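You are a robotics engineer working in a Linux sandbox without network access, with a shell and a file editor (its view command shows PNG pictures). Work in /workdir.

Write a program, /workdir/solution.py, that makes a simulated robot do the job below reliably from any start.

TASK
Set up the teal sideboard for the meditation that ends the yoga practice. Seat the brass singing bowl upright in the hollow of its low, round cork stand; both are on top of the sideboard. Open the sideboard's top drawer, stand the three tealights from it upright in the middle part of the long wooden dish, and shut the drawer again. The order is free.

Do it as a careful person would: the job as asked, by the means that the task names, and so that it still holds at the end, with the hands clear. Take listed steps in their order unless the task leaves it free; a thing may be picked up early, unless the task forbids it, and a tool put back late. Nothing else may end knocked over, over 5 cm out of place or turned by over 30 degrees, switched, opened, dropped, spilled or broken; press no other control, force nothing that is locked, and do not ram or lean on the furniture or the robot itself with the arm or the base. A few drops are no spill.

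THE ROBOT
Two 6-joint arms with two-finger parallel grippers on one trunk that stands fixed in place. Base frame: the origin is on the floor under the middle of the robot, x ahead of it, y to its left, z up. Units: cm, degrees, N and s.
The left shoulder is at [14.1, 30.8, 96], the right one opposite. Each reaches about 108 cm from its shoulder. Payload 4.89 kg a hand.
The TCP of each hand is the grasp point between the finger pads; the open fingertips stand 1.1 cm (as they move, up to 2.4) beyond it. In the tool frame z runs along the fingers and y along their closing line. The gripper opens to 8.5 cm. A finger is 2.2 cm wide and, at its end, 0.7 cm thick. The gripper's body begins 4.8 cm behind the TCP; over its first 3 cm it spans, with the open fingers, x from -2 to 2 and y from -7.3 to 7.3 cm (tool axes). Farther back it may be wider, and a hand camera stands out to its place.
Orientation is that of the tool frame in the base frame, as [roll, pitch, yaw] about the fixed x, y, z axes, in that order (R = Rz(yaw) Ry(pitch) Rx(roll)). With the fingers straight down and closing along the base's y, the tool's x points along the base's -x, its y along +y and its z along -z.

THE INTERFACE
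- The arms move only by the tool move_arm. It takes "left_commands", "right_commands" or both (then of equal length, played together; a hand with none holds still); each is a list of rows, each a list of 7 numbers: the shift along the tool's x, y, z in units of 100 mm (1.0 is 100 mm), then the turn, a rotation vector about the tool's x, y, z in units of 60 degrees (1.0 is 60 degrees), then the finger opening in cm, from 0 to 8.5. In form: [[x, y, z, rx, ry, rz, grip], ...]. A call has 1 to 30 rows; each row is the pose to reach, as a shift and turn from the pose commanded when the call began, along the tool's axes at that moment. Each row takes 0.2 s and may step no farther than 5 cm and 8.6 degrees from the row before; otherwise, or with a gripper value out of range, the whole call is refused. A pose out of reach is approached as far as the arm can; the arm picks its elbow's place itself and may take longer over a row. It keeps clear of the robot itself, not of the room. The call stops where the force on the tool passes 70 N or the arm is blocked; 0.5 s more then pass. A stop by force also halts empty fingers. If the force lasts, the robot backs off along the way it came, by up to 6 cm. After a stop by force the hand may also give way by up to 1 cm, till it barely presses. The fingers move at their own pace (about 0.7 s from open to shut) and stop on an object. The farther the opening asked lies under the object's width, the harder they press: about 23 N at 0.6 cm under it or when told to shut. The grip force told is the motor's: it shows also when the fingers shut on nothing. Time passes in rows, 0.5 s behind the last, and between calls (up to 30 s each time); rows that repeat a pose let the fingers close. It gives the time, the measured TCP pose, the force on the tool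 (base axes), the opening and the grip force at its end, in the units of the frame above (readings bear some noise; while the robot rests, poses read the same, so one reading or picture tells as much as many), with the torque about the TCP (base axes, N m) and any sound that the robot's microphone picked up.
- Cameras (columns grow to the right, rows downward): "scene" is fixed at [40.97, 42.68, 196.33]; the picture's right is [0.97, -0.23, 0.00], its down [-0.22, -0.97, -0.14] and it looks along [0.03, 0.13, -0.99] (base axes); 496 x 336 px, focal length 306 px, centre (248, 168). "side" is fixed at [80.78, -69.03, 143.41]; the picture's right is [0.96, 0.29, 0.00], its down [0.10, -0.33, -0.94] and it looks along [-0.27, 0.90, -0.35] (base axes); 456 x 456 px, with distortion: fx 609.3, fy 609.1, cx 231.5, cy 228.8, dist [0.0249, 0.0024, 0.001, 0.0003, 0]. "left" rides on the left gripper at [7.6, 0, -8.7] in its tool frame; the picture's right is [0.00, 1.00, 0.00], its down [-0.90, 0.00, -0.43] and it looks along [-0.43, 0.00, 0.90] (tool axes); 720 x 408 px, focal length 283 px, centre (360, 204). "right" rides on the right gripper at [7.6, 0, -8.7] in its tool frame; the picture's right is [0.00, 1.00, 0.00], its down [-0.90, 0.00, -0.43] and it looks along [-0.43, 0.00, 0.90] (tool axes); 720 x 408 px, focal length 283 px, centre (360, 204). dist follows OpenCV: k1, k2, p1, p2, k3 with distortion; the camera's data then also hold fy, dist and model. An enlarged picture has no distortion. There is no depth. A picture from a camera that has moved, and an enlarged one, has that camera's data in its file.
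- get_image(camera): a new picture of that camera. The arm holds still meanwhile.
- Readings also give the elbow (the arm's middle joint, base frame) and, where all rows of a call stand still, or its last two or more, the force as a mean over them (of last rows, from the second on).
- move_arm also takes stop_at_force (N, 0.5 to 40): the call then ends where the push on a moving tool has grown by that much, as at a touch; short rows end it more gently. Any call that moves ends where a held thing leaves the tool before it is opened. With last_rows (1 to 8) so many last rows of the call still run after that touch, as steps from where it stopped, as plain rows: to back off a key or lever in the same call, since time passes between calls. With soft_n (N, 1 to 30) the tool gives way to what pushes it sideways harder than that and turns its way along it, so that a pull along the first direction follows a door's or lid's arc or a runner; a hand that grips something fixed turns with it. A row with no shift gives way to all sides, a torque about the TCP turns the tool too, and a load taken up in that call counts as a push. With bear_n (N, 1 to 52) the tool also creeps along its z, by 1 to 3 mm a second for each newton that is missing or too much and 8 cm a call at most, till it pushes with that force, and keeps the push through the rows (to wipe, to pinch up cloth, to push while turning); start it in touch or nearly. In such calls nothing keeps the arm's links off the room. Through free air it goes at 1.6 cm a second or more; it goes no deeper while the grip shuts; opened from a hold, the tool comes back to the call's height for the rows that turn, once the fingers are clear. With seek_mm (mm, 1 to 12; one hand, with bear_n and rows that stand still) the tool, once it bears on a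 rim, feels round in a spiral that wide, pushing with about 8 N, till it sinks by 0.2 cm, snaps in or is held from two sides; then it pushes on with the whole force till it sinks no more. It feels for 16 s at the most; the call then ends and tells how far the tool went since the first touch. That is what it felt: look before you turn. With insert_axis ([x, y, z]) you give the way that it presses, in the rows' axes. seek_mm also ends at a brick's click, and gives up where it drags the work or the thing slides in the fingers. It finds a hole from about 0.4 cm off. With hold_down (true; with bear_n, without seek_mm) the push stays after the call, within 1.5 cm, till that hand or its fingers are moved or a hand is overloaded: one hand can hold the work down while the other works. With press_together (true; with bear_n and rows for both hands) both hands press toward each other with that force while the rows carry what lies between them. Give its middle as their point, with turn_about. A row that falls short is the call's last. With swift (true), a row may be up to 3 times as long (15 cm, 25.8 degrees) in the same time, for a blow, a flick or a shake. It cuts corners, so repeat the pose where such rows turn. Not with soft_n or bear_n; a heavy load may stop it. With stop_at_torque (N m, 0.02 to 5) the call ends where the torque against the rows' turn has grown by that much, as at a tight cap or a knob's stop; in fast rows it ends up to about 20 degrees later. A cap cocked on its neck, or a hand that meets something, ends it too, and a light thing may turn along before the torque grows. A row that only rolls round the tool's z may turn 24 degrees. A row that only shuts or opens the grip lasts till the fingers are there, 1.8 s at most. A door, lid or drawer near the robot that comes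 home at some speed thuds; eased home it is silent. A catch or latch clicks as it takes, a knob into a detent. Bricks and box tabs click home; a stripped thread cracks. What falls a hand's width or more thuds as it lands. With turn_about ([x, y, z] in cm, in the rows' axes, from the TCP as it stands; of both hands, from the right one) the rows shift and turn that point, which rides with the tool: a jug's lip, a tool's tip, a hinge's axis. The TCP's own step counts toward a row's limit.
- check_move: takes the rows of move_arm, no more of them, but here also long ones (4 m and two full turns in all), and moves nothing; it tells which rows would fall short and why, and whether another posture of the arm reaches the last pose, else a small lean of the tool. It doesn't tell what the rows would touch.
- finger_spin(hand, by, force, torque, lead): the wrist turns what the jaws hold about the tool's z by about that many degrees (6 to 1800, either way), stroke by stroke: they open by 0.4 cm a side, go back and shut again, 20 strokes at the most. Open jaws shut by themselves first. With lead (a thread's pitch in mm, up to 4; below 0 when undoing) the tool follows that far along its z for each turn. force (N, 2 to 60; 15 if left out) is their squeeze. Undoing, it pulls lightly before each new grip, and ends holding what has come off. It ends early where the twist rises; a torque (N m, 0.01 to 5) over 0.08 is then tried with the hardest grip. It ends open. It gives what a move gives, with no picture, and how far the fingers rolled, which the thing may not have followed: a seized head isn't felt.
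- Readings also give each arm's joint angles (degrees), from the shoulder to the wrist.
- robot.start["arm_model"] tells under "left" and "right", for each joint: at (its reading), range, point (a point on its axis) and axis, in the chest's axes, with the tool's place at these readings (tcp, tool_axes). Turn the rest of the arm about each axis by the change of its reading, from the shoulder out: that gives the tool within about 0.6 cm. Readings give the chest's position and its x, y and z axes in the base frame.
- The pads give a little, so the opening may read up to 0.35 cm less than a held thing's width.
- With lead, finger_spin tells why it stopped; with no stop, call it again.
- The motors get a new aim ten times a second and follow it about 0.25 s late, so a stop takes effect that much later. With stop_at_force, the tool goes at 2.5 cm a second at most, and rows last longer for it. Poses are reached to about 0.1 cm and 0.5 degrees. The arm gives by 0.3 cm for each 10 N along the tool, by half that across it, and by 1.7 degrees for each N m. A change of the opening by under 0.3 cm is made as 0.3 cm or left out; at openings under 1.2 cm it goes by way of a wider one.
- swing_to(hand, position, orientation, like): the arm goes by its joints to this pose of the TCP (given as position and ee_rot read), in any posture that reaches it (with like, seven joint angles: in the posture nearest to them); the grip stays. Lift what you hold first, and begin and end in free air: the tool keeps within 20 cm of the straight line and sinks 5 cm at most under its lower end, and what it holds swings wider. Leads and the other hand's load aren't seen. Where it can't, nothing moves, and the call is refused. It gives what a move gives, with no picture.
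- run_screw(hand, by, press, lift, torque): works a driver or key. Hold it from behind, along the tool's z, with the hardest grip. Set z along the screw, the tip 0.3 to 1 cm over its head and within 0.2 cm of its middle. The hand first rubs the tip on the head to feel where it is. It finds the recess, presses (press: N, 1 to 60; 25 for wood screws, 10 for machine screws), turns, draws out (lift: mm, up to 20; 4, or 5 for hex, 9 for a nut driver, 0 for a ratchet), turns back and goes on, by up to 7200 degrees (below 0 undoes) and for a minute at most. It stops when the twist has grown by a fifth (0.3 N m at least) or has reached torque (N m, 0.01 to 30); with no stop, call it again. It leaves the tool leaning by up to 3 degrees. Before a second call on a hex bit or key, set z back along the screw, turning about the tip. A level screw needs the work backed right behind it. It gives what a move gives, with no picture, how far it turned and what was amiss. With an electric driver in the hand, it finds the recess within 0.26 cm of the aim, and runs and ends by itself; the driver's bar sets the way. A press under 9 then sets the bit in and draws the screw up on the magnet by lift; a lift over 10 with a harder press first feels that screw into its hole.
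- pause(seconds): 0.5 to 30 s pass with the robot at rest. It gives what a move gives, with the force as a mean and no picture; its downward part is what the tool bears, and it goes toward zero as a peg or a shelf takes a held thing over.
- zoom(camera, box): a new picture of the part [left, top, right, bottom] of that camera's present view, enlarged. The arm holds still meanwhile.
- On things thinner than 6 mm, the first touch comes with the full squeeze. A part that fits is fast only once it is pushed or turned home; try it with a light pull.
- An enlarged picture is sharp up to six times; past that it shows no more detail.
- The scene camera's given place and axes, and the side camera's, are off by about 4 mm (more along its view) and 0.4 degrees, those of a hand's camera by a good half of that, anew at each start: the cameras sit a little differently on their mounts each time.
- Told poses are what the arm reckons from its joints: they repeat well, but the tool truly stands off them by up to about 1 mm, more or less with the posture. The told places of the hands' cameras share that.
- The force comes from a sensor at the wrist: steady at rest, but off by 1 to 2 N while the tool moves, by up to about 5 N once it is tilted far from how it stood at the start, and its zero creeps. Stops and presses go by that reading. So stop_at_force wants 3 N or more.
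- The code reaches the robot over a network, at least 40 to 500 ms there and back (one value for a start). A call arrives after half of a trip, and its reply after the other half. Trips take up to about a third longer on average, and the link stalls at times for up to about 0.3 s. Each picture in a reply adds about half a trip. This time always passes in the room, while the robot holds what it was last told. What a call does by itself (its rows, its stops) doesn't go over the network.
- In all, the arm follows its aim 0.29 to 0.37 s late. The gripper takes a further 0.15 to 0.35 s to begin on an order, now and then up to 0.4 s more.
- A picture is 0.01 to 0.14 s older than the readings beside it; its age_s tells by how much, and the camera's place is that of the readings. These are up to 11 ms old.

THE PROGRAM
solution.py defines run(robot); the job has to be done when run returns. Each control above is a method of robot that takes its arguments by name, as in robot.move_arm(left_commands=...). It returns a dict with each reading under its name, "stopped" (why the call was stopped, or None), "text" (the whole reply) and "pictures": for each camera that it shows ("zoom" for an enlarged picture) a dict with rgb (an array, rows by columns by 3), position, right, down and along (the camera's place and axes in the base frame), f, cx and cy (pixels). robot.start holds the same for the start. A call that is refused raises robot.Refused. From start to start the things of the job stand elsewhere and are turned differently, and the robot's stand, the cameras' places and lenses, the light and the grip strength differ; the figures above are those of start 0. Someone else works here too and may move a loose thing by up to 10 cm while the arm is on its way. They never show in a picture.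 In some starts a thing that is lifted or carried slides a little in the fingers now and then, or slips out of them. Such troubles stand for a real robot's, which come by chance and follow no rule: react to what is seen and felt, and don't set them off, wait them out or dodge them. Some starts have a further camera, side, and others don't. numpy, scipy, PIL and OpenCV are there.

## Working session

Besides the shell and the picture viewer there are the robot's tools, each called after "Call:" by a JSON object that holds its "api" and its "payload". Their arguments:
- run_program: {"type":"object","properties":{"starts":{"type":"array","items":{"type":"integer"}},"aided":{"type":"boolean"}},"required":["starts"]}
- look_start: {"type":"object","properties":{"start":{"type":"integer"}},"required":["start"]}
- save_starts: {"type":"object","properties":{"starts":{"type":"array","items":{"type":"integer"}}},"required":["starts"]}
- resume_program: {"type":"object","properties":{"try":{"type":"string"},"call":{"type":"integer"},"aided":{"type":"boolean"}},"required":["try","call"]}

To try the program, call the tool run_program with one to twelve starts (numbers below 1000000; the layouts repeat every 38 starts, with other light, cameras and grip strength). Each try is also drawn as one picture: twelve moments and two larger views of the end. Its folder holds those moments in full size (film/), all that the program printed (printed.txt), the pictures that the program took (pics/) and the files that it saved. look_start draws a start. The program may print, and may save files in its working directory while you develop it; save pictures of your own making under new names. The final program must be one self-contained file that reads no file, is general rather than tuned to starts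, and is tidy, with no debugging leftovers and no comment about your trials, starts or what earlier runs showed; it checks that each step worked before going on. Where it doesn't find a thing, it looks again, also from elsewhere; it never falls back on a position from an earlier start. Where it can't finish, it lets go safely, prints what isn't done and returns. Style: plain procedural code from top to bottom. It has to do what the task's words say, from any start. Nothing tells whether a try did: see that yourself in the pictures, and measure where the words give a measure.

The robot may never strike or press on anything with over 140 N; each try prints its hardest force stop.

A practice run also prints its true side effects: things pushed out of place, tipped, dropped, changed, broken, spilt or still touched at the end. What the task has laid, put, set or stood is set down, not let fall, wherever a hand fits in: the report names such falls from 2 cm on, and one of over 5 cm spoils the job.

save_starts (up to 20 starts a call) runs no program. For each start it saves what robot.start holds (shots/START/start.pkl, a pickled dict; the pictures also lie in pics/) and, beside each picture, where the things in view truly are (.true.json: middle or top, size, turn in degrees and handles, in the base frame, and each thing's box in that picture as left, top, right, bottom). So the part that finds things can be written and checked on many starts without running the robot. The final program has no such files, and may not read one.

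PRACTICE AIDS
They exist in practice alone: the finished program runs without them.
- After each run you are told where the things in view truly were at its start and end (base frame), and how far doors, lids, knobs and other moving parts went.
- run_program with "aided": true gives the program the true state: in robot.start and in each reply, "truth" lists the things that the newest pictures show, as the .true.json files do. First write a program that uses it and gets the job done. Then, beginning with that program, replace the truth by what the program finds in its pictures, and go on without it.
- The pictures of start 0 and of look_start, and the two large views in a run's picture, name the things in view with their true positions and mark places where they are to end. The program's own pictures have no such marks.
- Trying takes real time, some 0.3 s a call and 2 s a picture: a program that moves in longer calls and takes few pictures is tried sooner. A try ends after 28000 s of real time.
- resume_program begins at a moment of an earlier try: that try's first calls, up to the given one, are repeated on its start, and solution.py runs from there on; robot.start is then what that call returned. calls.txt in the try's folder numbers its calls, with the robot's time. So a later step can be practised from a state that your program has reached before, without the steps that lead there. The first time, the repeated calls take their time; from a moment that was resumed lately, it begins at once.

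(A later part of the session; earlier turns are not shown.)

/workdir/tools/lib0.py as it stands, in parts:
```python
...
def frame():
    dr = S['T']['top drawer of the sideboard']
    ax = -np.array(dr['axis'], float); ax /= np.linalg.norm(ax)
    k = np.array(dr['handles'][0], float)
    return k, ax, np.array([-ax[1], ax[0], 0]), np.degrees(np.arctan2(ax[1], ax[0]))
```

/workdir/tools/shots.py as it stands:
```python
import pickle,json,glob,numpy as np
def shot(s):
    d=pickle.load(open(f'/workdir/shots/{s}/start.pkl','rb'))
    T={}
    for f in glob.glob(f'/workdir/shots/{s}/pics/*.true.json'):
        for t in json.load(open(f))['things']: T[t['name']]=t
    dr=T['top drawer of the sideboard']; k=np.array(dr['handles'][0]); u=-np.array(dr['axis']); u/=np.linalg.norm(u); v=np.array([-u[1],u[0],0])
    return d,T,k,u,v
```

View /workdir/view/m.png

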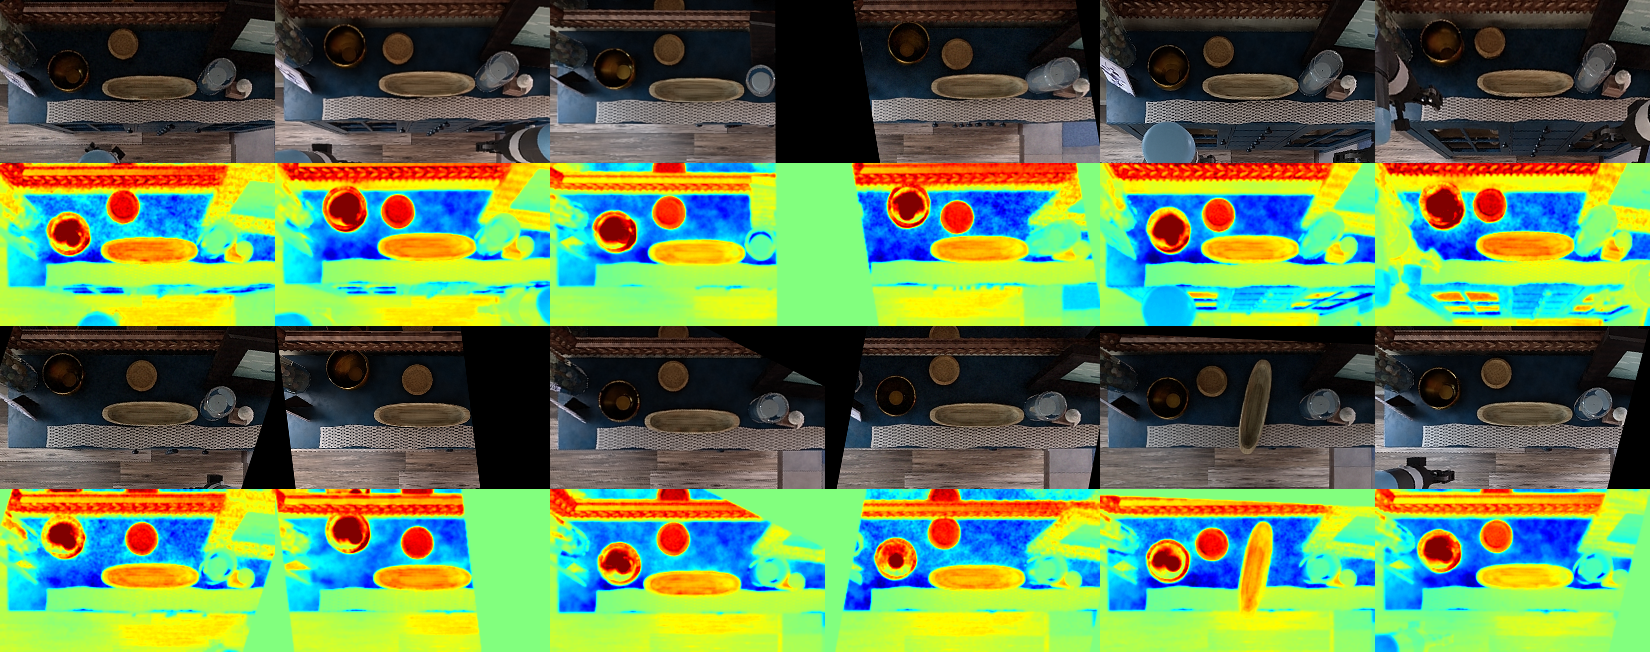

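```bash
mkdir -p /workdir/src; cd /workdir; cat > src/a_head.py <<'E'
"""Sets up the teal sideboard for meditation.

The top drawer is opened, its three tealights are stood in the wooden dish, the drawer is shut, and
the singing bowl is seated in its cork stand.

Lengths are in cm and angles in degrees. A pose is [x, y, z, heading, tilt, roll]: the heading runs
from the hand's camera to its fingers, and a tilt above zero points the fingers toward the heading.
"""
from itertools import product

import cv2
import numpy as np
from scipy.optimize import least_squares
from scipy.spatial.transform import Rotation

HANDS = ("left", "right")
UP = np.array([0.0, 0.0, 1.0])

# The furniture. Depths count from the shut drawer's knob into the sideboard.
TOP_Z = 90.5
FRAME_DEPTH = 36.3
KNOB_Z, KNOB_RADIUS, KNOB_SPACING = 80.0, 1.85, 13.7
DRAWER_TRAVEL, DRAWER_FLOOR_Z, DRAWER_HALF_WIDTH = 24.0, 74.4, 13.0

# The things of the job.
LIGHT_RADIUS, LIGHT_HEIGHT = 1.9, 1.65
DISH_FLOOR_Z, DISH_RIM_Z = 91.3, 95.55
SLOTS = (-5.9, 0.0, 5.9)
STAND_RADIUS, STAND_FLOOR_Z, STAND_RIM_Z = 6.0, 91.3, 92.5
BOWL_RADIUS, BOWL_RIM_RADIUS, BOWL_HEIGHT = 7.75, 7.15, 8.25

# The way of working.
LIGHT_OPENING, LIGHT_SQUEEZE, BOWL_OPENING = 5.0, 2.9, 3.5
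CARRY_Z = 100.0
FREE_DEPTH = FRAME_DEPTH - BOWL_RADIUS - 0.6


class Setback(Exception):
    """A step did not work."""


E
cat > src/b_geom.py <<'E'
# ---------------------------------------------------------------- geometry

def toward(angle):
    return np.array([np.cos(np.radians(angle)), np.sin(np.radians(angle)), 0.0])


def bearing(vector):
    return np.degrees(np.arctan2(vector[1], vector[0]))


def wrapped(angle):
    return (angle + 180.0) % 360.0 - 180.0


def gap(a, b):
    """The level distance between two points."""
    return float(np.hypot(a[0] - b[0], a[1] - b[1]))


def at_height(point, z):
    return np.array([point[0], point[1], z, *point[3:]])


def pose_at(position, heading, tilt=0.0):
    return np.array([*position, heading, tilt, 0.0])


def shifted(pose, shift):
    return np.concatenate([pose[:3] + shift, pose[3:]])


def tool_axes(pose):
    return Rotation.from_euler("ZYX", [pose[3], -pose[4], pose[5]], degrees=True).as_matrix() * [-1, 1, -1]


def pose_from(position, axes):
    heading, pitch, roll = Rotation.from_matrix(axes * [-1, 1, -1]).as_euler("ZYX", degrees=True)
    return np.array([*position, heading, -pitch, roll])


def turned(pose, turn, pivot):
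    """The pose after a turn (a rotation vector) about a pivot."""
    matrix = Rotation.from_rotvec(turn, degrees=True).as_matrix()
    return pose_from(pivot + matrix @ (pose[:3] - pivot), matrix @ tool_axes(pose))


def spot(job, depth, side, z):
    """A point given by its depth behind the shut drawer's knob and its way to the left of it."""
    return at_height(job["knob"] + depth * toward(job["yaw"]) + side * toward(job["yaw"] + 90), z)


def depth_of(job, point):
    return (np.asarray(point)[..., :3] - job["knob"]) @ toward(job["yaw"])


def side_of(job, point):
    return (np.asarray(point)[..., :3] - job["knob"]) @ toward(job["yaw"] + 90)


# ---------------------------------------------------------------- reach and clearance

def arm_measures(start, hand):
    """The lengths that decide what an arm reaches, from the robot's own model."""
    model = start["arm_model"][hand]
    base, shoulder, _, elbow, inner, middle, outer = np.array(model["point"])
    across = np.array(model["axis"][1])
    roll_axis = np.array(model["axis"][6])
    wrist = outer + ((middle - outer) @ roll_axis) * roll_axis
    links = [np.linalg.norm(np.cross(b - a, across)) for a, b in ((shoulder, elbow), (elbow, inner), (inner, wrist))]
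    return {"base": base + start["chest position"], "offset": (wrist - base) @ across, "span": links[0] + links[1],
            "wrist": links[2], "tool": np.linalg.norm(np.array(model["tcp"]) - wrist)}


def posture(job, hand, pose):
    """How much reach the arm has to spare at a pose, the bearing of the arm and the roll of its wrist."""
    arm, axes = job["arms"][hand], tool_axes(pose)
    wrist = pose[:3] - arm["tool"] * axes[:, 2] - arm["base"]
    plane = bearing(wrist) - np.degrees(np.arcsin(np.clip(arm["offset"] / np.hypot(*wrist[:2]), -1, 1)))
    across = toward(plane + 90)
    link = np.cross(axes[:, 2], across)
    link /= np.linalg.norm(link)
    spare = arm["span"] - np.linalg.norm(wrist - arm["offset"] * across - arm["wrist"] * link)
    twist = np.degrees(np.arctan2(np.cross(link, axes[:, 0]) @ axes[:, 2], -link @ axes[:, 0]))
    return spare, plane, twist


def reachable(job, hand, pose, margin=0.4):
    spare, _, twist = posture(job, hand, pose)
    return spare >= margin and abs(twist) <= 167


def leaned(job, hand, pose, most=30.0):
    """The pose, leaning back toward the shoulder as far as the reach asks for; None if that is too far."""
    outward = bearing(pose[:3] - job["arms"][hand]["base"])
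    for lean in np.arange(0.0, most + 0.1, 1.5):
        trial = turned(pose, lean * toward(outward - 90), pose[:3])
        if reachable(job, hand, trial):
            return trial
    return None


def fingertip(opening):
    """How far the fingertips stand beyond the TCP; they swing out as they close."""
    return np.sqrt(5.75 ** 2 - (opening / 2 - 0.57) ** 2) - 3.32


def hand_boxes(opening):
    """The gripper as boxes (x from, x to, y from, y to, z from, z to) in the tool frame."""
    half, tip = opening / 2, fingertip(opening)
    finger = [(-1.1, 1.1, half, half + 0.75, tip - 3.8, tip),
              (-1.1, 1.1, half, half + 1.25, tip - 4.2, tip - 0.7),
              (-1.4, 1.4, half, half + 3.2, tip - 5.8, tip - 4.2),
              (-1.9, 1.9, min(half, 0.5), half + 1.4, -8.0, tip - 4.2),
              (-0.8, 0.8, half + 1.8, (half + 10.1) / 2, -5.6, tip - 5.0),
              (-0.8, 0.8, 3.0, 6.9, -8.6, -5.6)]
    other = [(x0, x1, -y1, -y0, z0, z1) for x0, x1, y0, y1, z0, z1 in finger]
    return finger + other + [(-1.9, 1.9, -4.2, 4.2, -9.5, -4.6)]


def hand_points(opening):
    """Points all over the gripper, its cable box, its camera and the wrist, in the tool frame."""
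    boxes = hand_boxes(opening) + [(-5.6, -3.4, -1.7, 1.7, -12.2, -7.8), (6.3, 9.9, -2.3, 2.3, -11.6, -7.8)]
    points = []
    for box in boxes:
        grids = [np.linspace(low, high, 2 + int((high - low) / 1.3)) for low, high in zip(box[::2], box[1::2])]
        points += list(product(*grids))
    points += [(3.9 if z > -19 else 6.0) * toward(a) + z * UP for a in range(0, 360, 30) for z in np.arange(-9.3, -25, -1.7)]
    return np.array(points)


def block(centre, angle, half_length, half_width, radius, top):
    """An upright obstacle whose ground plan is a rectangle grown by a radius."""
    return centre[0], centre[1], angle, half_length, half_width, radius, top


def distances(points, blocks):
    """How far each point is from the nearest block; below zero inside one."""
    nearest = np.full(points.shape[:-1], np.inf)
    for x, y, angle, half_length, half_width, radius, top in blocks:
        flat = points[..., :2] - (x, y)
        along = np.abs(flat @ toward(angle)[:2]) - half_length
        across = np.abs(flat @ toward(angle + 90)[:2]) - half_width
        aside = np.hypot(np.maximum(along, 0), np.maximum(across, 0)) + np.minimum(np.maximum(along, across), 0) - radius
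        above = points[..., 2] - top
        nearest = np.minimum(nearest, np.where((aside > 0) & (above > 0), np.hypot(aside, above), np.maximum(aside, above)))
    return nearest


def clearance(pose, points, blocks):
    return float(distances(pose[:3] + points @ tool_axes(pose).T, blocks).min())


def furniture_blocks(job):
    """The sideboard, the mirror and the drawer. Floors lie 1 cm low, as fingertips work close over them."""
    yaw, front = job["yaw"], -job["opened"]
    blocks = [block(spot(job, 20.2, 0, 0), yaw, 20, 70, 0, TOP_Z - 1),
              block(spot(job, 0.5, 0, 0), yaw, 0.3, 70, 0, TOP_Z),
              block(spot(job, FRAME_DEPTH + 20, 0, 0), yaw, 20, 70, 0, 200),
              block(spot(job, front + 3.0, 0, 0), yaw, 0.8, 14.2, 0, 86.0),
              block(spot(job, front + 4.0, 0, 0), yaw, 0.6, 14.0, 0, 83.9),
              block(spot(job, front + 17, 0, 0), yaw, 13, 14.0, 0, DRAWER_FLOOR_Z - 1)]
    return blocks + [block(spot(job, front + 17, side * (DRAWER_HALF_WIDTH + 0.5), 0), yaw, 13, 0.5, 0, 83.9) for side in (-1, 1)]


def dish_blocks(dish):
    """The dish's long walls, their inner slopes and its two ends."""
    along, across = toward(dish[3]), toward(dish[3] + 90)
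    blocks = []
    for side in (-1, 1):
        blocks += [block(dish[:3] + side * 4.0 * across, dish[3], 13, 0, 0.55, DISH_RIM_Z),
                   block(dish[:3] + side * 3.4 * across, dish[3], 13, 0, 0.7, DISH_FLOOR_Z + 0.8),
                   block(dish[:3] + side * 14.6 * along, dish[3], 0, 0, 3.7, DISH_RIM_Z)]
    return blocks


def room_blocks(job, lights=()):
    """All that the hand has to keep clear of, with the given tealights."""
    blocks = furniture_blocks(job) + dish_blocks(job["dish"])
    blocks += [block(job["stand"], 0, 0, 0, STAND_RADIUS, STAND_RIM_Z)]
    blocks += [block(job["bowl"], 0, 0, 0, BOWL_RADIUS, job["bowl"][2] + 0.2)]
    return blocks + [block(light, 0, 0, 0, LIGHT_RADIUS, light[2]) for light in lights]


E
cat > tools/t_geom.py <<'E'
import sys,time; sys.path.insert(0,'/workdir/tools')
exec(open('/workdir/src/a_head.py').read()+open('/workdir/src/b_geom.py').read())
from shots import *
d,T,k,u,v=shot(1)
job=dict(arms={h:arm_measures(d,h) for h in HANDS},knob=k,yaw=0,opened=24,dish=np.array([73.2,-4.5,95.5,90]),stand=np.array([88.8,8,92.5]),bowl=np.array([79,26,98.7]))
print(job['arms'])
print(posture(job,'left',pose_at([71.08, 26.08, 110.68],0,10)),'q1 2.4 q6 2.2 elbow 78.3', 81.7-np.sqrt(42.5**2+39.2**2+2*42.5*39.2*np.cos(np.radians(78.3))))
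print(posture(job,'right',pose_at([42.57, -15.03, 80.03],0,55)),'q1 33.4 q6 20.5')
print(posture(job,'left',pose_at([91, -10, 107],170,-55)))
def grasp(c,floor,heading,tilt):
    a=tool_axes(pose_at(c,heading,tilt))[:,2]
    low=0.25+1.1*abs(np.sin(np.radians(tilt)))
    tip=at_height(c,floor+1.1)+a*(1.1-low)/-a[2]
    return pose_at(tip-fingertip(3.7)*a,heading,tilt)
pts=hand_points(5.0); print(len(pts)); B=room_blocks(job)
t0=time.time()
for du in (7.5,8.9,10,11.5,13,15,17,19,21):
    row=[]
    for dv in (0,-3,-5,-6.5,-8,-9.6,-10.5):
        c=spot(job,du-24,dv,0)
        res=[(round(clearance(grasp(c,74.4,h,t),pts,B),1),-abs(t),t,h) for h in range(0,360,15) for t in range(-50,21,5)]
        a=max((min(r[0],1.0),*r[1:]) for r in res); b=max((min(r[0],1.0),*r[1:]) for r in res if abs(r[2])<=15)
        row.append('%4.1f/%3d/%3d|%4.1f/%3d/%3d'%(b[0],b[2],b[3],a[0],a[2],a[3]) if b[0]<0.6 else '%4.1f/%3d/%3d'%(b[0],b[2],b[3])+' '*13)
    print('%4.1f'%du,' '.join(row))
print(time.time()-t0)
E
python3 tools/t_geom.py
```

```text
{'left': {'base': array([ 6.  , 42.01, 96.  ]), 'offset': np.float64(-13.398680087317302), 'span': np.float64(81.70378083178235), 'wrist': np.float64(10.000430221366647), 'tool': np.float64(24.2083761836572)}, 'right': {'base': array([  6.  , -41.99,  96.  ]), 'offset': np.float64(13.393869634067281), 'span': np.float64(81.70338716356541), 'wrist': np.float64(10.00016216836104), 'tool': np.float64(24.21081045175644)}}
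(np.float64(18.306092969225446), np.float64(-2.3702867005445682), np.float64(2.3343168609867986)) q1 2.4 q6 2.2 elbow 78.3 18.307750725124926
(np.float64(57.31803285991601), np.float64(33.200729718744874), np.float64(-20.57354079635577)) q1 33.4 q6 20.5
(np.float64(5.330077051241702), np.float64(-27.107760247965498), np.float64(-169.98815255087612))
996
 7.5  0.8/ 15/180               0.8/ 15/180               0.8/ 15/180               0.1/ 15/195| 0.6/-30/ 15 -0.3/  0/  0| 0.5/-35/ 30 -0.5/  0/345|-0.0/-40/ 45 -0.4/  0/345|-0.3/-45/ 45
 8.9  1.0/ 10/180               1.0/ 10/180               1.0/ 10/180               1.0/ 15/210               0.0/ 15/225| 1.0/-35/ 45 -0.4/ 15/225| 0.4/-45/ 60 -0.5/  0/180| 0.3/-45/ 60
10.0  1.0/  5/210               1.0/  5/210               1.0/  5/210               1.0/ 15/225               0.7/ 15/225              -0.0/ 15/240| 1.0/-35/ 60 -0.4/  0/195| 0.3/-45/ 60
11.5  1.0/  0/225               1.0/  0/225               1.0/  0/225               1.0/  0/225               1.0/ 10/240               0.5/ 15/255| 1.0/-30/ 75  0.5/ 15/255| 1.0/-45/ 75
13.0  1.0/  0/300               1.0/  0/300               1.0/  0/300               1.0/  0/300               1.0/  5/300               1.0/  0/ 90               1.0/ 10/270             
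15.0  1.0/  0/330               1.0/  0/330               1.0/  0/330               1.0/  0/315               1.0/  5/300               1.0/  0/ 90               1.0/ 10/270             
17.0  1.0/  0/345               1.0/  0/345               1.0/  0/345               1.0/  0/315               1.0/  5/300               0.8/ 15/285               0.5/ 15/285| 1.0/-45/105
19.0  1.0/ 10/345               1.0/ 10/345               1.0/ 10/345               1.0/ 15/330               0.7/ 15/315              -0.2/ 15/300| 1.0/-40/120 -0.5/  0/330| 0.4/-50/120
21.0  0.2/ 15/  0| 1.0/ 20/  0  0.2/ 15/  0| 1.0/ 20/  0  0.2/ 15/  0| 1.0/ 20/  0 -0.1/ 15/345| 1.0/-40/165 -0.3/ 15/  0| 0.8/-40/150 -0.5/ 15/345| 0.5/-50/135 -0.5/ 15/345|-0.2/-50/135
20.77083992958069
```

```bash
cd /workdir; ls; ls src tools runs; cat src/a_head.py; cat src/b_geom.py
```

```text
pics
runs
shots
solution.py
src
start0
tools
view
runs:
003_start1
004_start1
005_start1
006_start1
007_start7
008_start7
009_start1

src:
a_head.py
b_geom.py

tools:
cam.py
lib0.py
mont.py
shots.py
summ.py
t_geom.py
"""Sets up the teal sideboard for meditation.

The top drawer is opened, its three tealights are stood in the wooden dish, the drawer is shut, and
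the singing bowl is seated in its cork stand.

Lengths are in cm and angles in degrees. A pose is [x, y, z, heading, tilt, roll]: the heading runs
from the hand's camera to its fingers, and a tilt above zero points the fingers toward the heading.
"""
from itertools import product

import cv2
import numpy as np
from scipy.optimize import least_squares
from scipy.spatial.transform import Rotation

HANDS = ("left", "right")
UP = np.array([0.0, 0.0, 1.0])

# The furniture. Depths count from the shut drawer's knob into the sideboard.
TOP_Z = 90.5
FRAME_DEPTH = 36.3
KNOB_Z, KNOB_RADIUS, KNOB_SPACING = 80.0, 1.85, 13.7
DRAWER_TRAVEL, DRAWER_FLOOR_Z, DRAWER_HALF_WIDTH = 24.0, 74.4, 13.0

# The things of the job.
LIGHT_RADIUS, LIGHT_HEIGHT = 1.9, 1.65
DISH_FLOOR_Z, DISH_RIM_Z = 91.3, 95.55
SLOTS = (-5.9, 0.0, 5.9)
STAND_RADIUS, STAND_FLOOR_Z, STAND_RIM_Z = 6.0, 91.3, 92.5
BOWL_RADIUS, BOWL_RIM_RADIUS, BOWL_HEIGHT = 7.75, 7.15, 8.25

# The way of working.
LIGHT_OPENING, LIGHT_SQUEEZE, BOWL_OPENING = 5.0, 2.9, 3.5
CARRY_Z = 100.0
FREE_DEPTH = FRAME_DEPTH - BOWL_RADIUS - 0.6


class Setback(Exception):
    """A step did not work."""


# ---------------------------------------------------------------- geometry

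def toward(angle):
    return np.array([np.cos(np.radians(angle)), np.sin(np.radians(angle)), 0.0])


def bearing(vector):
    return np.degrees(np.arctan2(vector[1], vector[0]))


def wrapped(angle):
    return (angle + 180.0) % 360.0 - 180.0


def gap(a, b):
    """The level distance between two points."""
    return float(np.hypot(a[0] - b[0], a[1] - b[1]))


def at_height(point, z):
    return np.array([point[0], point[1], z, *point[3:]])


def pose_at(position, heading, tilt=0.0):
    return np.array([*position, heading, tilt, 0.0])


def shifted(pose, shift):
    return np.concatenate([pose[:3] + shift, pose[3:]])


def tool_axes(pose):
    return Rotation.from_euler("ZYX", [pose[3], -pose[4], pose[5]], degrees=True).as_matrix() * [-1, 1, -1]


def pose_from(position, axes):
    heading, pitch, roll = Rotation.from_matrix(axes * [-1, 1, -1]).as_euler("ZYX", degrees=True)
    return np.array([*position, heading, -pitch, roll])


def turned(pose, turn, pivot):
    """The pose after a turn (a rotation vector) about a pivot."""
    matrix = Rotation.from_rotvec(turn, degrees=True).as_matrix()
    return pose_from(pivot + matrix @ (pose[:3] - pivot), matrix @ tool_axes(pose))


def spot(job, depth, side, z):
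    """A point given by its depth behind the shut drawer's knob and its way to the left of it."""
    return at_height(job["knob"] + depth * toward(job["yaw"]) + side * toward(job["yaw"] + 90), z)


def depth_of(job, point):
    return (np.asarray(point)[..., :3] - job["knob"]) @ toward(job["yaw"])


def side_of(job, point):
    return (np.asarray(point)[..., :3] - job["knob"]) @ toward(job["yaw"] + 90)


# ---------------------------------------------------------------- reach and clearance

def arm_measures(start, hand):
    """The lengths that decide what an arm reaches, from the robot's own model."""
    model = start["arm_model"][hand]
    base, shoulder, _, elbow, inner, middle, outer = np.array(model["point"])
    across = np.array(model["axis"][1])
    roll_axis = np.array(model["axis"][6])
    wrist = outer + ((middle - outer) @ roll_axis) * roll_axis
    links = [np.linalg.norm(np.cross(b - a, across)) for a, b in ((shoulder, elbow), (elbow, inner), (inner, wrist))]
    return {"base": base + start["chest position"], "offset": (wrist - base) @ across, "span": links[0] + links[1],
            "wrist": links[2], "tool": np.linalg.norm(np.array(model["tcp"]) - wrist)}


def posture(job, hand, pose):
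    """How much reach the arm has to spare at a pose, the bearing of the arm and the roll of its wrist."""
    arm, axes = job["arms"][hand], tool_axes(pose)
    wrist = pose[:3] - arm["tool"] * axes[:, 2] - arm["base"]
    plane = bearing(wrist) - np.degrees(np.arcsin(np.clip(arm["offset"] / np.hypot(*wrist[:2]), -1, 1)))
    across = toward(plane + 90)
    link = np.cross(axes[:, 2], across)
    link /= np.linalg.norm(link)
    spare = arm["span"] - np.linalg.norm(wrist - arm["offset"] * across - arm["wrist"] * link)
    twist = np.degrees(np.arctan2(np.cross(link, axes[:, 0]) @ axes[:, 2], -link @ axes[:, 0]))
    return spare, plane, twist


def reachable(job, hand, pose, margin=0.4):
    spare, _, twist = posture(job, hand, pose)
    return spare >= margin and abs(twist) <= 167


def leaned(job, hand, pose, most=30.0):
    """The pose, leaning back toward the shoulder as far as the reach asks for; None if that is too far."""
    outward = bearing(pose[:3] - job["arms"][hand]["base"])
    for lean in np.arange(0.0, most + 0.1, 1.5):
        trial = turned(pose, lean * toward(outward - 90), pose[:3])
        if reachable(job, hand, trial):
            return trial
    return None


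def fingertip(opening):
    """How far the fingertips stand beyond the TCP; they swing out as they close."""
    return np.sqrt(5.75 ** 2 - (opening / 2 - 0.57) ** 2) - 3.32


def hand_boxes(opening):
    """The gripper as boxes (x from, x to, y from, y to, z from, z to) in the tool frame."""
    half, tip = opening / 2, fingertip(opening)
    finger = [(-1.1, 1.1, half, half + 0.75, tip - 3.8, tip),
              (-1.1, 1.1, half, half + 1.25, tip - 4.2, tip - 0.7),
              (-1.4, 1.4, half, half + 3.2, tip - 5.8, tip - 4.2),
              (-1.9, 1.9, min(half, 0.5), half + 1.4, -8.0, tip - 4.2),
              (-0.8, 0.8, half + 1.8, (half + 10.1) / 2, -5.6, tip - 5.0),
              (-0.8, 0.8, 3.0, 6.9, -8.6, -5.6)]
    other = [(x0, x1, -y1, -y0, z0, z1) for x0, x1, y0, y1, z0, z1 in finger]
    return finger + other + [(-1.9, 1.9, -4.2, 4.2, -9.5, -4.6)]


def hand_points(opening):
    """Points all over the gripper, its cable box, its camera and the wrist, in the tool frame."""
    boxes = hand_boxes(opening) + [(-5.6, -3.4, -1.7, 1.7, -12.2, -7.8), (6.3, 9.9, -2.3, 2.3, -11.6, -7.8)]
    points = []
    for box in boxes:
        grids = [np.linspace(low, high, 2 + int((high - low) / 1.3)) for low, high in zip(box[::2], box[1::2])]
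        points += list(product(*grids))
    points += [(3.9 if z > -19 else 6.0) * toward(a) + z * UP for a in range(0, 360, 30) for z in np.arange(-9.3, -25, -1.7)]
    return np.array(points)


def block(centre, angle, half_length, half_width, radius, top):
    """An upright obstacle whose ground plan is a rectangle grown by a radius."""
    return centre[0], centre[1], angle, half_length, half_width, radius, top


def distances(points, blocks):
    """How far each point is from the nearest block; below zero inside one."""
    nearest = np.full(points.shape[:-1], np.inf)
    for x, y, angle, half_length, half_width, radius, top in blocks:
        flat = points[..., :2] - (x, y)
        along = np.abs(flat @ toward(angle)[:2]) - half_length
        across = np.abs(flat @ toward(angle + 90)[:2]) - half_width
        aside = np.hypot(np.maximum(along, 0), np.maximum(across, 0)) + np.minimum(np.maximum(along, across), 0) - radius
        above = points[..., 2] - top
        nearest = np.minimum(nearest, np.where((aside > 0) & (above > 0), np.hypot(aside, above), np.maximum(aside, above)))
    return nearest


def clearance(pose, points, blocks):
    return float(distances(pose[:3] + points @ tool_axes(pose).T, blocks).min())


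def furniture_blocks(job):
    """The sideboard, the mirror and the drawer. Floors lie 1 cm low, as fingertips work close over them."""
    yaw, front = job["yaw"], -job["opened"]
    blocks = [block(spot(job, 20.2, 0, 0), yaw, 20, 70, 0, TOP_Z - 1),
              block(spot(job, 0.5, 0, 0), yaw, 0.3, 70, 0, TOP_Z),
              block(spot(job, FRAME_DEPTH + 20, 0, 0), yaw, 20, 70, 0, 200),
              block(spot(job, front + 3.0, 0, 0), yaw, 0.8, 14.2, 0, 86.0),
              block(spot(job, front + 4.0, 0, 0), yaw, 0.6, 14.0, 0, 83.9),
              block(spot(job, front + 17, 0, 0), yaw, 13, 14.0, 0, DRAWER_FLOOR_Z - 1)]
    return blocks + [block(spot(job, front + 17, side * (DRAWER_HALF_WIDTH + 0.5), 0), yaw, 13, 0.5, 0, 83.9) for side in (-1, 1)]


def dish_blocks(dish):
    """The dish's long walls, their inner slopes and its two ends."""
    along, across = toward(dish[3]), toward(dish[3] + 90)
    blocks = []
    for side in (-1, 1):
        blocks += [block(dish[:3] + side * 4.0 * across, dish[3], 13, 0, 0.55, DISH_RIM_Z),
                   block(dish[:3] + side * 3.4 * across, dish[3], 13, 0, 0.7, DISH_FLOOR_Z + 0.8),
                   block(dish[:3] + side * 14.6 * along, dish[3], 0, 0, 3.7, DISH_RIM_Z)]
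    return blocks


def room_blocks(job, lights=()):
    """All that the hand has to keep clear of, with the given tealights."""
    blocks = furniture_blocks(job) + dish_blocks(job["dish"])
    blocks += [block(job["stand"], 0, 0, 0, STAND_RADIUS, STAND_RIM_Z)]
    blocks += [block(job["bowl"], 0, 0, 0, BOWL_RADIUS, job["bowl"][2] + 0.2)]
    return blocks + [block(light, 0, 0, 0, LIGHT_RADIUS, light[2]) for light in lights]
```

```bash
cd /workdir; cat tools/lib0.py; cat tools/t_geom.py; cat tools/cam.py; cat tools/shots.py; cat solution.py
```

```text
import numpy as np, cv2, pickle, time
from scipy.spatial.transform import Rotation as Rot

S = {}
def Rof(rpy): return Rot.from_euler('xyz', rpy, degrees=True).as_matrix()
def note(r):
    S['last'] = r
    for t in r.get('truth', []) or []:
        S.setdefault('T', {})[t['name']] = t
    return r
def meas(hand):
    r = S['last']
    return np.array(r[hand+'_position'], float), Rof(r[hand+'_ee_rot'])
def init(robot):
    S['robot'] = robot
    note(robot.start)
    for h in ('left','right'):
        S[h] = meas(h); S[h+'g'] = robot.start[h+'_width'] if robot.start[h+'_width']<8.5 else 8.5
def toolR(yaw, tilt=0.0, spin=0.0):
    return (Rot.from_euler('z', yaw, degrees=True)*Rot.from_euler('y', -tilt, degrees=True)).as_matrix() @ np.diag([-1.,1,-1]) @ Rot.from_euler('z', spin, degrees=True).as_matrix()
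def go(hand, p=None, R=None, g=None, step=4.0, turn=7.0, hold=0, verbose=True, **kw):
    p0, R0 = S[hand]
    p = p0 if p is None else np.array(p, float); R = R0 if R is None else R
    g = S[hand+'g'] if g is None else g
    d = R0.T @ (p-p0); rv = Rot.from_matrix(R0.T @ R).as_rotvec(degrees=True)
    n = int(max(1, np.ceil(np.linalg.norm(d)/step), np.ceil(np.linalg.norm(rv)/turn)))
    if n+hold > 30:
        r = go(hand, (p0+p)/2, R0 @ Rot.from_rotvec(rv/2, degrees=True).as_matrix(), g, step, turn, 0, verbose, **kw)
        if r['stopped'] or 'reach' in r['text']: return r
        return go(hand, p, R, g, step, turn, hold, verbose, **kw)
    rows = [list(d*k/n/10)+list(rv*k/n/60)+[g] for k in list(range(1, n+1))+[n]*hold]
    rows = [[float(x) for x in r] for r in rows]
    t0=time.time()
    r = note(S['robot'].move_arm(**{hand+'_commands': rows}, **kw))
    S[hand+'g'] = g
    pm, Rm = meas(hand)
    e = np.linalg.norm(pm-p)
    if r['stopped'] or e > 1.0 or 'soft_n' in kw or 'bear_n' in kw: S[hand] = (pm, Rm)
    else: S[hand] = (p, R)
    if 'reach' in r['text']: print([l for l in r['text'].split('\n') if 'reach' in l])
    if verbose: print(f"t{r['t']} {hand} to {np.round(p,2)} err {np.round(pm-p,2)} ang {np.round(Rot.from_matrix(Rm@R.T).as_rotvec(degrees=True),1)} F {r[hand+'_ft_force']} M {r[hand+'_moment']} w {r[hand+'_width']} f {r[hand+'_finger_force']} stop {r['stopped']}")
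    return r
def pic(cam):
    r = S['robot'].get_image(camera=cam)
    for t in r.get('truth', []) or []: S.setdefault('T', {})[t['name']] = t
    return r['pictures'][cam]
def frame():
    dr = S['T']['top drawer of the sideboard']
    ax = -np.array(dr['axis'], float); ax /= np.linalg.norm(ax)
    k = np.array(dr['handles'][0], float)
    return k, ax, np.array([-ax[1], ax[0], 0]), np.degrees(np.arctan2(ax[1], ax[0]))
import sys,time; sys.path.insert(0,'/workdir/tools')
exec(open('/workdir/src/a_head.py').read()+open('/workdir/src/b_geom.py').read())
from shots import *
d,T,k,u,v=shot(1)
job=dict(arms={h:arm_measures(d,h) for h in HANDS},knob=k,yaw=0,opened=24,dish=np.array([73.2,-4.5,95.5,90]),stand=np.array([88.8,8,92.5]),bowl=np.array([79,26,98.7]))
print(job['arms'])
print(posture(job,'left',pose_at([71.08, 26.08, 110.68],0,10)),'q1 2.4 q6 2.2 elbow 78.3', 81.7-np.sqrt(42.5**2+39.2**2+2*42.5*39.2*np.cos(np.radians(78.3))))
print(posture(job,'right',pose_at([42.57, -15.03, 80.03],0,55)),'q1 33.4 q6 20.5')
print(posture(job,'left',pose_at([91, -10, 107],170,-55)))
def grasp(c,floor,heading,tilt):
    a=tool_axes(pose_at(c,heading,tilt))[:,2]
    low=0.25+1.1*abs(np.sin(np.radians(tilt)))
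    tip=at_height(c,floor+1.1)+a*(1.1-low)/-a[2]
    return pose_at(tip-fingertip(3.7)*a,heading,tilt)
pts=hand_points(5.0); print(len(pts)); B=room_blocks(job)
t0=time.time()
for du in (7.5,8.9,10,11.5,13,15,17,19,21):
    row=[]
    for dv in (0,-3,-5,-6.5,-8,-9.6,-10.5):
        c=spot(job,du-24,dv,0)
        res=[(round(clearance(grasp(c,74.4,h,t),pts,B),1),-abs(t),t,h) for h in range(0,360,15) for t in range(-50,21,5)]
        a=max((min(r[0],1.0),*r[1:]) for r in res); b=max((min(r[0],1.0),*r[1:]) for r in res if abs(r[2])<=15)
        row.append('%4.1f/%3d/%3d|%4.1f/%3d/%3d'%(b[0],b[2],b[3],a[0],a[2],a[3]) if b[0]<0.6 else '%4.1f/%3d/%3d'%(b[0],b[2],b[3])+' '*13)
    print('%4.1f'%du,' '.join(row))
print(time.time()-t0)
import json,cv2,numpy as np
def load(f):
    f=f.replace('.png','')
    c=json.load(open(f+'.json'))
    for k in('position','right','down','along'): c[k]=np.array(c[k],float)
    c['rgb']=cv2.imread(f+'.png')[...,::-1].copy()
    return c
def proj(c,P):
    d=np.asarray(P,float)-c['position']; z=d@c['along']
    return np.stack([c['cx']+c['f']*(d@c['right'])/z,c['cy']+c['f']*(d@c['down'])/z],-1)
def ray(c,px):
    px=np.asarray(px,float)
    return c['along']+((px[...,:1]-c['cx'])*c['right']+(px[...,1:]-c['cy'])*c['down'])/c['f']
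def hit(c,px,axis,val):
    d=ray(c,px); return c['position']+d*((val-c['position'][axis])/d[...,axis])[...,None]
def planeview(c,o,a,b,ra,rb,res):
    A,B=np.meshgrid(np.arange(ra[0],ra[1],res),np.arange(rb[0],rb[1],res))
    P=np.array(o)+A[...,None]*np.array(a)+B[...,None]*np.array(b)
    q=proj(c,P).astype(np.float32)-0.5
    im=cv2.remap(c['rgb'],q[...,0],q[...,1],cv2.INTER_CUBIC)
    return im
def grid(im,ra,rb,res,step=1,gam=0.6):
    im=(255*(im/255.)**gam).astype(np.uint8)[...,::-1].copy()
    o=im.copy()
    for x in np.arange(np.ceil(ra[0]),ra[1],step):
        X=int(round((x-ra[0])/res)); cv2.line(o,(X,0),(X,im.shape[0]),(0,255,0),1); cv2.putText(im,'%g'%x,(X+1,10),0,0.35,(0,255,255),1)
    for y in np.arange(np.ceil(rb[0]),rb[1],step):
        Y=int(round((y-rb[0])/res)); cv2.line(o,(0,Y),(im.shape[1],Y),(0,255,0),1); cv2.putText(im,'%g'%y,(0,Y-1),0,0.35,(0,255,255),1)
    return cv2.addWeighted(im,0.8,o,0.2,0)
import pickle,json,glob,numpy as np
def shot(s):
    d=pickle.load(open(f'/workdir/shots/{s}/start.pkl','rb'))
    T={}
    for f in glob.glob(f'/workdir/shots/{s}/pics/*.true.json'):
        for t in json.load(open(f))['things']: T[t['name']]=t
    dr=T['top drawer of the sideboard']; k=np.array(dr['handles'][0]); u=-np.array(dr['axis']); u/=np.linalg.norm(u); v=np.array([-u[1],u[0],0])
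    return d,T,k,u,v
import numpy as np, cv2, pickle, time
from scipy.spatial.transform import Rotation as Rot

S = {}
def Rof(rpy): return Rot.from_euler('xyz', rpy, degrees=True).as_matrix()
def note(r):
    S['last'] = r
    for t in r.get('truth', []) or []:
        S.setdefault('T', {})[t['name']] = t
    return r
def meas(hand):
    r = S['last']
    return np.array(r[hand+'_position'], float), Rof(r[hand+'_ee_rot'])
def init(robot):
    S['robot'] = robot
    note(robot.start)
    for h in ('left','right'):
        S[h] = meas(h); S[h+'g'] = robot.start[h+'_width'] if robot.start[h+'_width']<8.5 else 8.5
def toolR(yaw, tilt=0.0, spin=0.0):
    return (Rot.from_euler('z', yaw, degrees=True)*Rot.from_euler('y', -tilt, degrees=True)).as_matrix() @ np.diag([-1.,1,-1]) @ Rot.from_euler('z', spin, degrees=True).as_matrix()
def go(hand, p=None, R=None, g=None, step=4.0, turn=7.0, hold=0, verbose=True, **kw):
    p0, R0 = S[hand]
    p = p0 if p is None else np.array(p, float); R = R0 if R is None else R
    g = S[hand+'g'] if g is None else g
    d = R0.T @ (p-p0); rv = Rot.from_matrix(R0.T @ R).as_rotvec(degrees=True)
    n = int(max(1, np.ceil(np.linalg.norm(d)/step), np.ceil(np.linalg.norm(rv)/turn)))
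    if n+hold > 30:
        r = go(hand, (p0+p)/2, R0 @ Rot.from_rotvec(rv/2, degrees=True).as_matrix(), g, step, turn, 0, verbose, **kw)
        if r['stopped'] or 'reach' in r['text']: return r
        return go(hand, p, R, g, step, turn, hold, verbose, **kw)
    rows = [list(d*k/n/10)+list(rv*k/n/60)+[g] for k in list(range(1, n+1))+[n]*hold]
    rows = [[float(x) for x in r] for r in rows]
    t0=time.time()
    r = note(S['robot'].move_arm(**{hand+'_commands': rows}, **kw))
    S[hand+'g'] = g
    pm, Rm = meas(hand)
    e = np.linalg.norm(pm-p)
    if r['stopped'] or e > 1.0 or 'soft_n' in kw or 'bear_n' in kw: S[hand] = (pm, Rm)
    else: S[hand] = (p, R)
    if 'reach' in r['text']: print([l for l in r['text'].split('\n') if 'reach' in l])
    if verbose: print(f"t{r['t']} {hand} to {np.round(p,2)} err {np.round(pm-p,2)} ang {np.round(Rot.from_matrix(Rm@R.T).as_rotvec(degrees=True),1)} F {r[hand+'_ft_force']} M {r[hand+'_moment']} w {r[hand+'_width']} f {r[hand+'_finger_force']} stop {r['stopped']}")
    return r
def pic(cam):
    r = S['robot'].get_image(camera=cam)
    for t in r.get('truth', []) or []: S.setdefault('T', {})[t['name']] = t
    return r['pictures'][cam]
def frame():
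    dr = S['T']['top drawer of the sideboard']
    ax = -np.array(dr['axis'], float); ax /= np.linalg.norm(ax)
    k = np.array(dr['handles'][0], float)
    return k, ax, np.array([-ax[1], ax[0], 0]), np.degrees(np.arctan2(ax[1], ax[0]))

def run(robot):
    init(robot)
    k, u, v, yaw = frame()
    Z = np.array([0,0,1.])
    h='left'
    go('right', [49,-67,125], toolR(0,0), verbose=False)
    out=[]
    go(h, k+10*u+35*v+35*Z, toolR(90,-10), g=3.5, verbose=False)
    b = np.array(S['T']['singing bowl']['centre'])
    R = toolR(145, -30); rad = R[:,1]
    p = np.array([b[0], b[1], 98.7-1.7]) + 7.5*rad - 0.53*R[:,2]
    go(h, p + 9*Z, R, g=3.5, verbose=False); pic(h)
    go(h, p, stop_at_force=5, verbose=False)
    go(h, g=0, verbose=False)
    def rep(n, r):
        pic(h); t=S['T']['singing bowl']
        out.append(f"{n}: bowl {np.round(np.array(t['centre'])-k*[1,1,0],1)} tilt {t['tilt']} tcp {np.round(meas(h)[0]-p,2)} F {r['left_ft_force']} w {r['left_width']} stopped {bool(r['stopped'])}")
    r = go(h, p + 0.4*Z, step=0.7, verbose=False); rep('lifted', r)
    for dz in (0.4, 1.4, 2.0, 3.0, 6.0, 12.0):
        go(h, p + dz*Z + 6*u, verbose=False)
        r = go(h, p + dz*Z + 14*u, stop_at_force=4, step=0.27, verbose=False); rep(f'forward {dz}', r)
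        go(h, p + dz*Z + 6*u, verbose=False)
    go(h, p + 0.4*Z + 6*u, verbose=False)
    go(h, p + 0.4*Z + 10.5*u, stop_at_force=4, step=0.27, verbose=False)
    r = go(h, meas(h)[0] + 4*Z, stop_at_force=4, step=0.15, verbose=False); rep('up', r)
    go(h, meas(h)[0] - 0.3*Z - 6*u, verbose=False)
    print('\n'.join(out))
```

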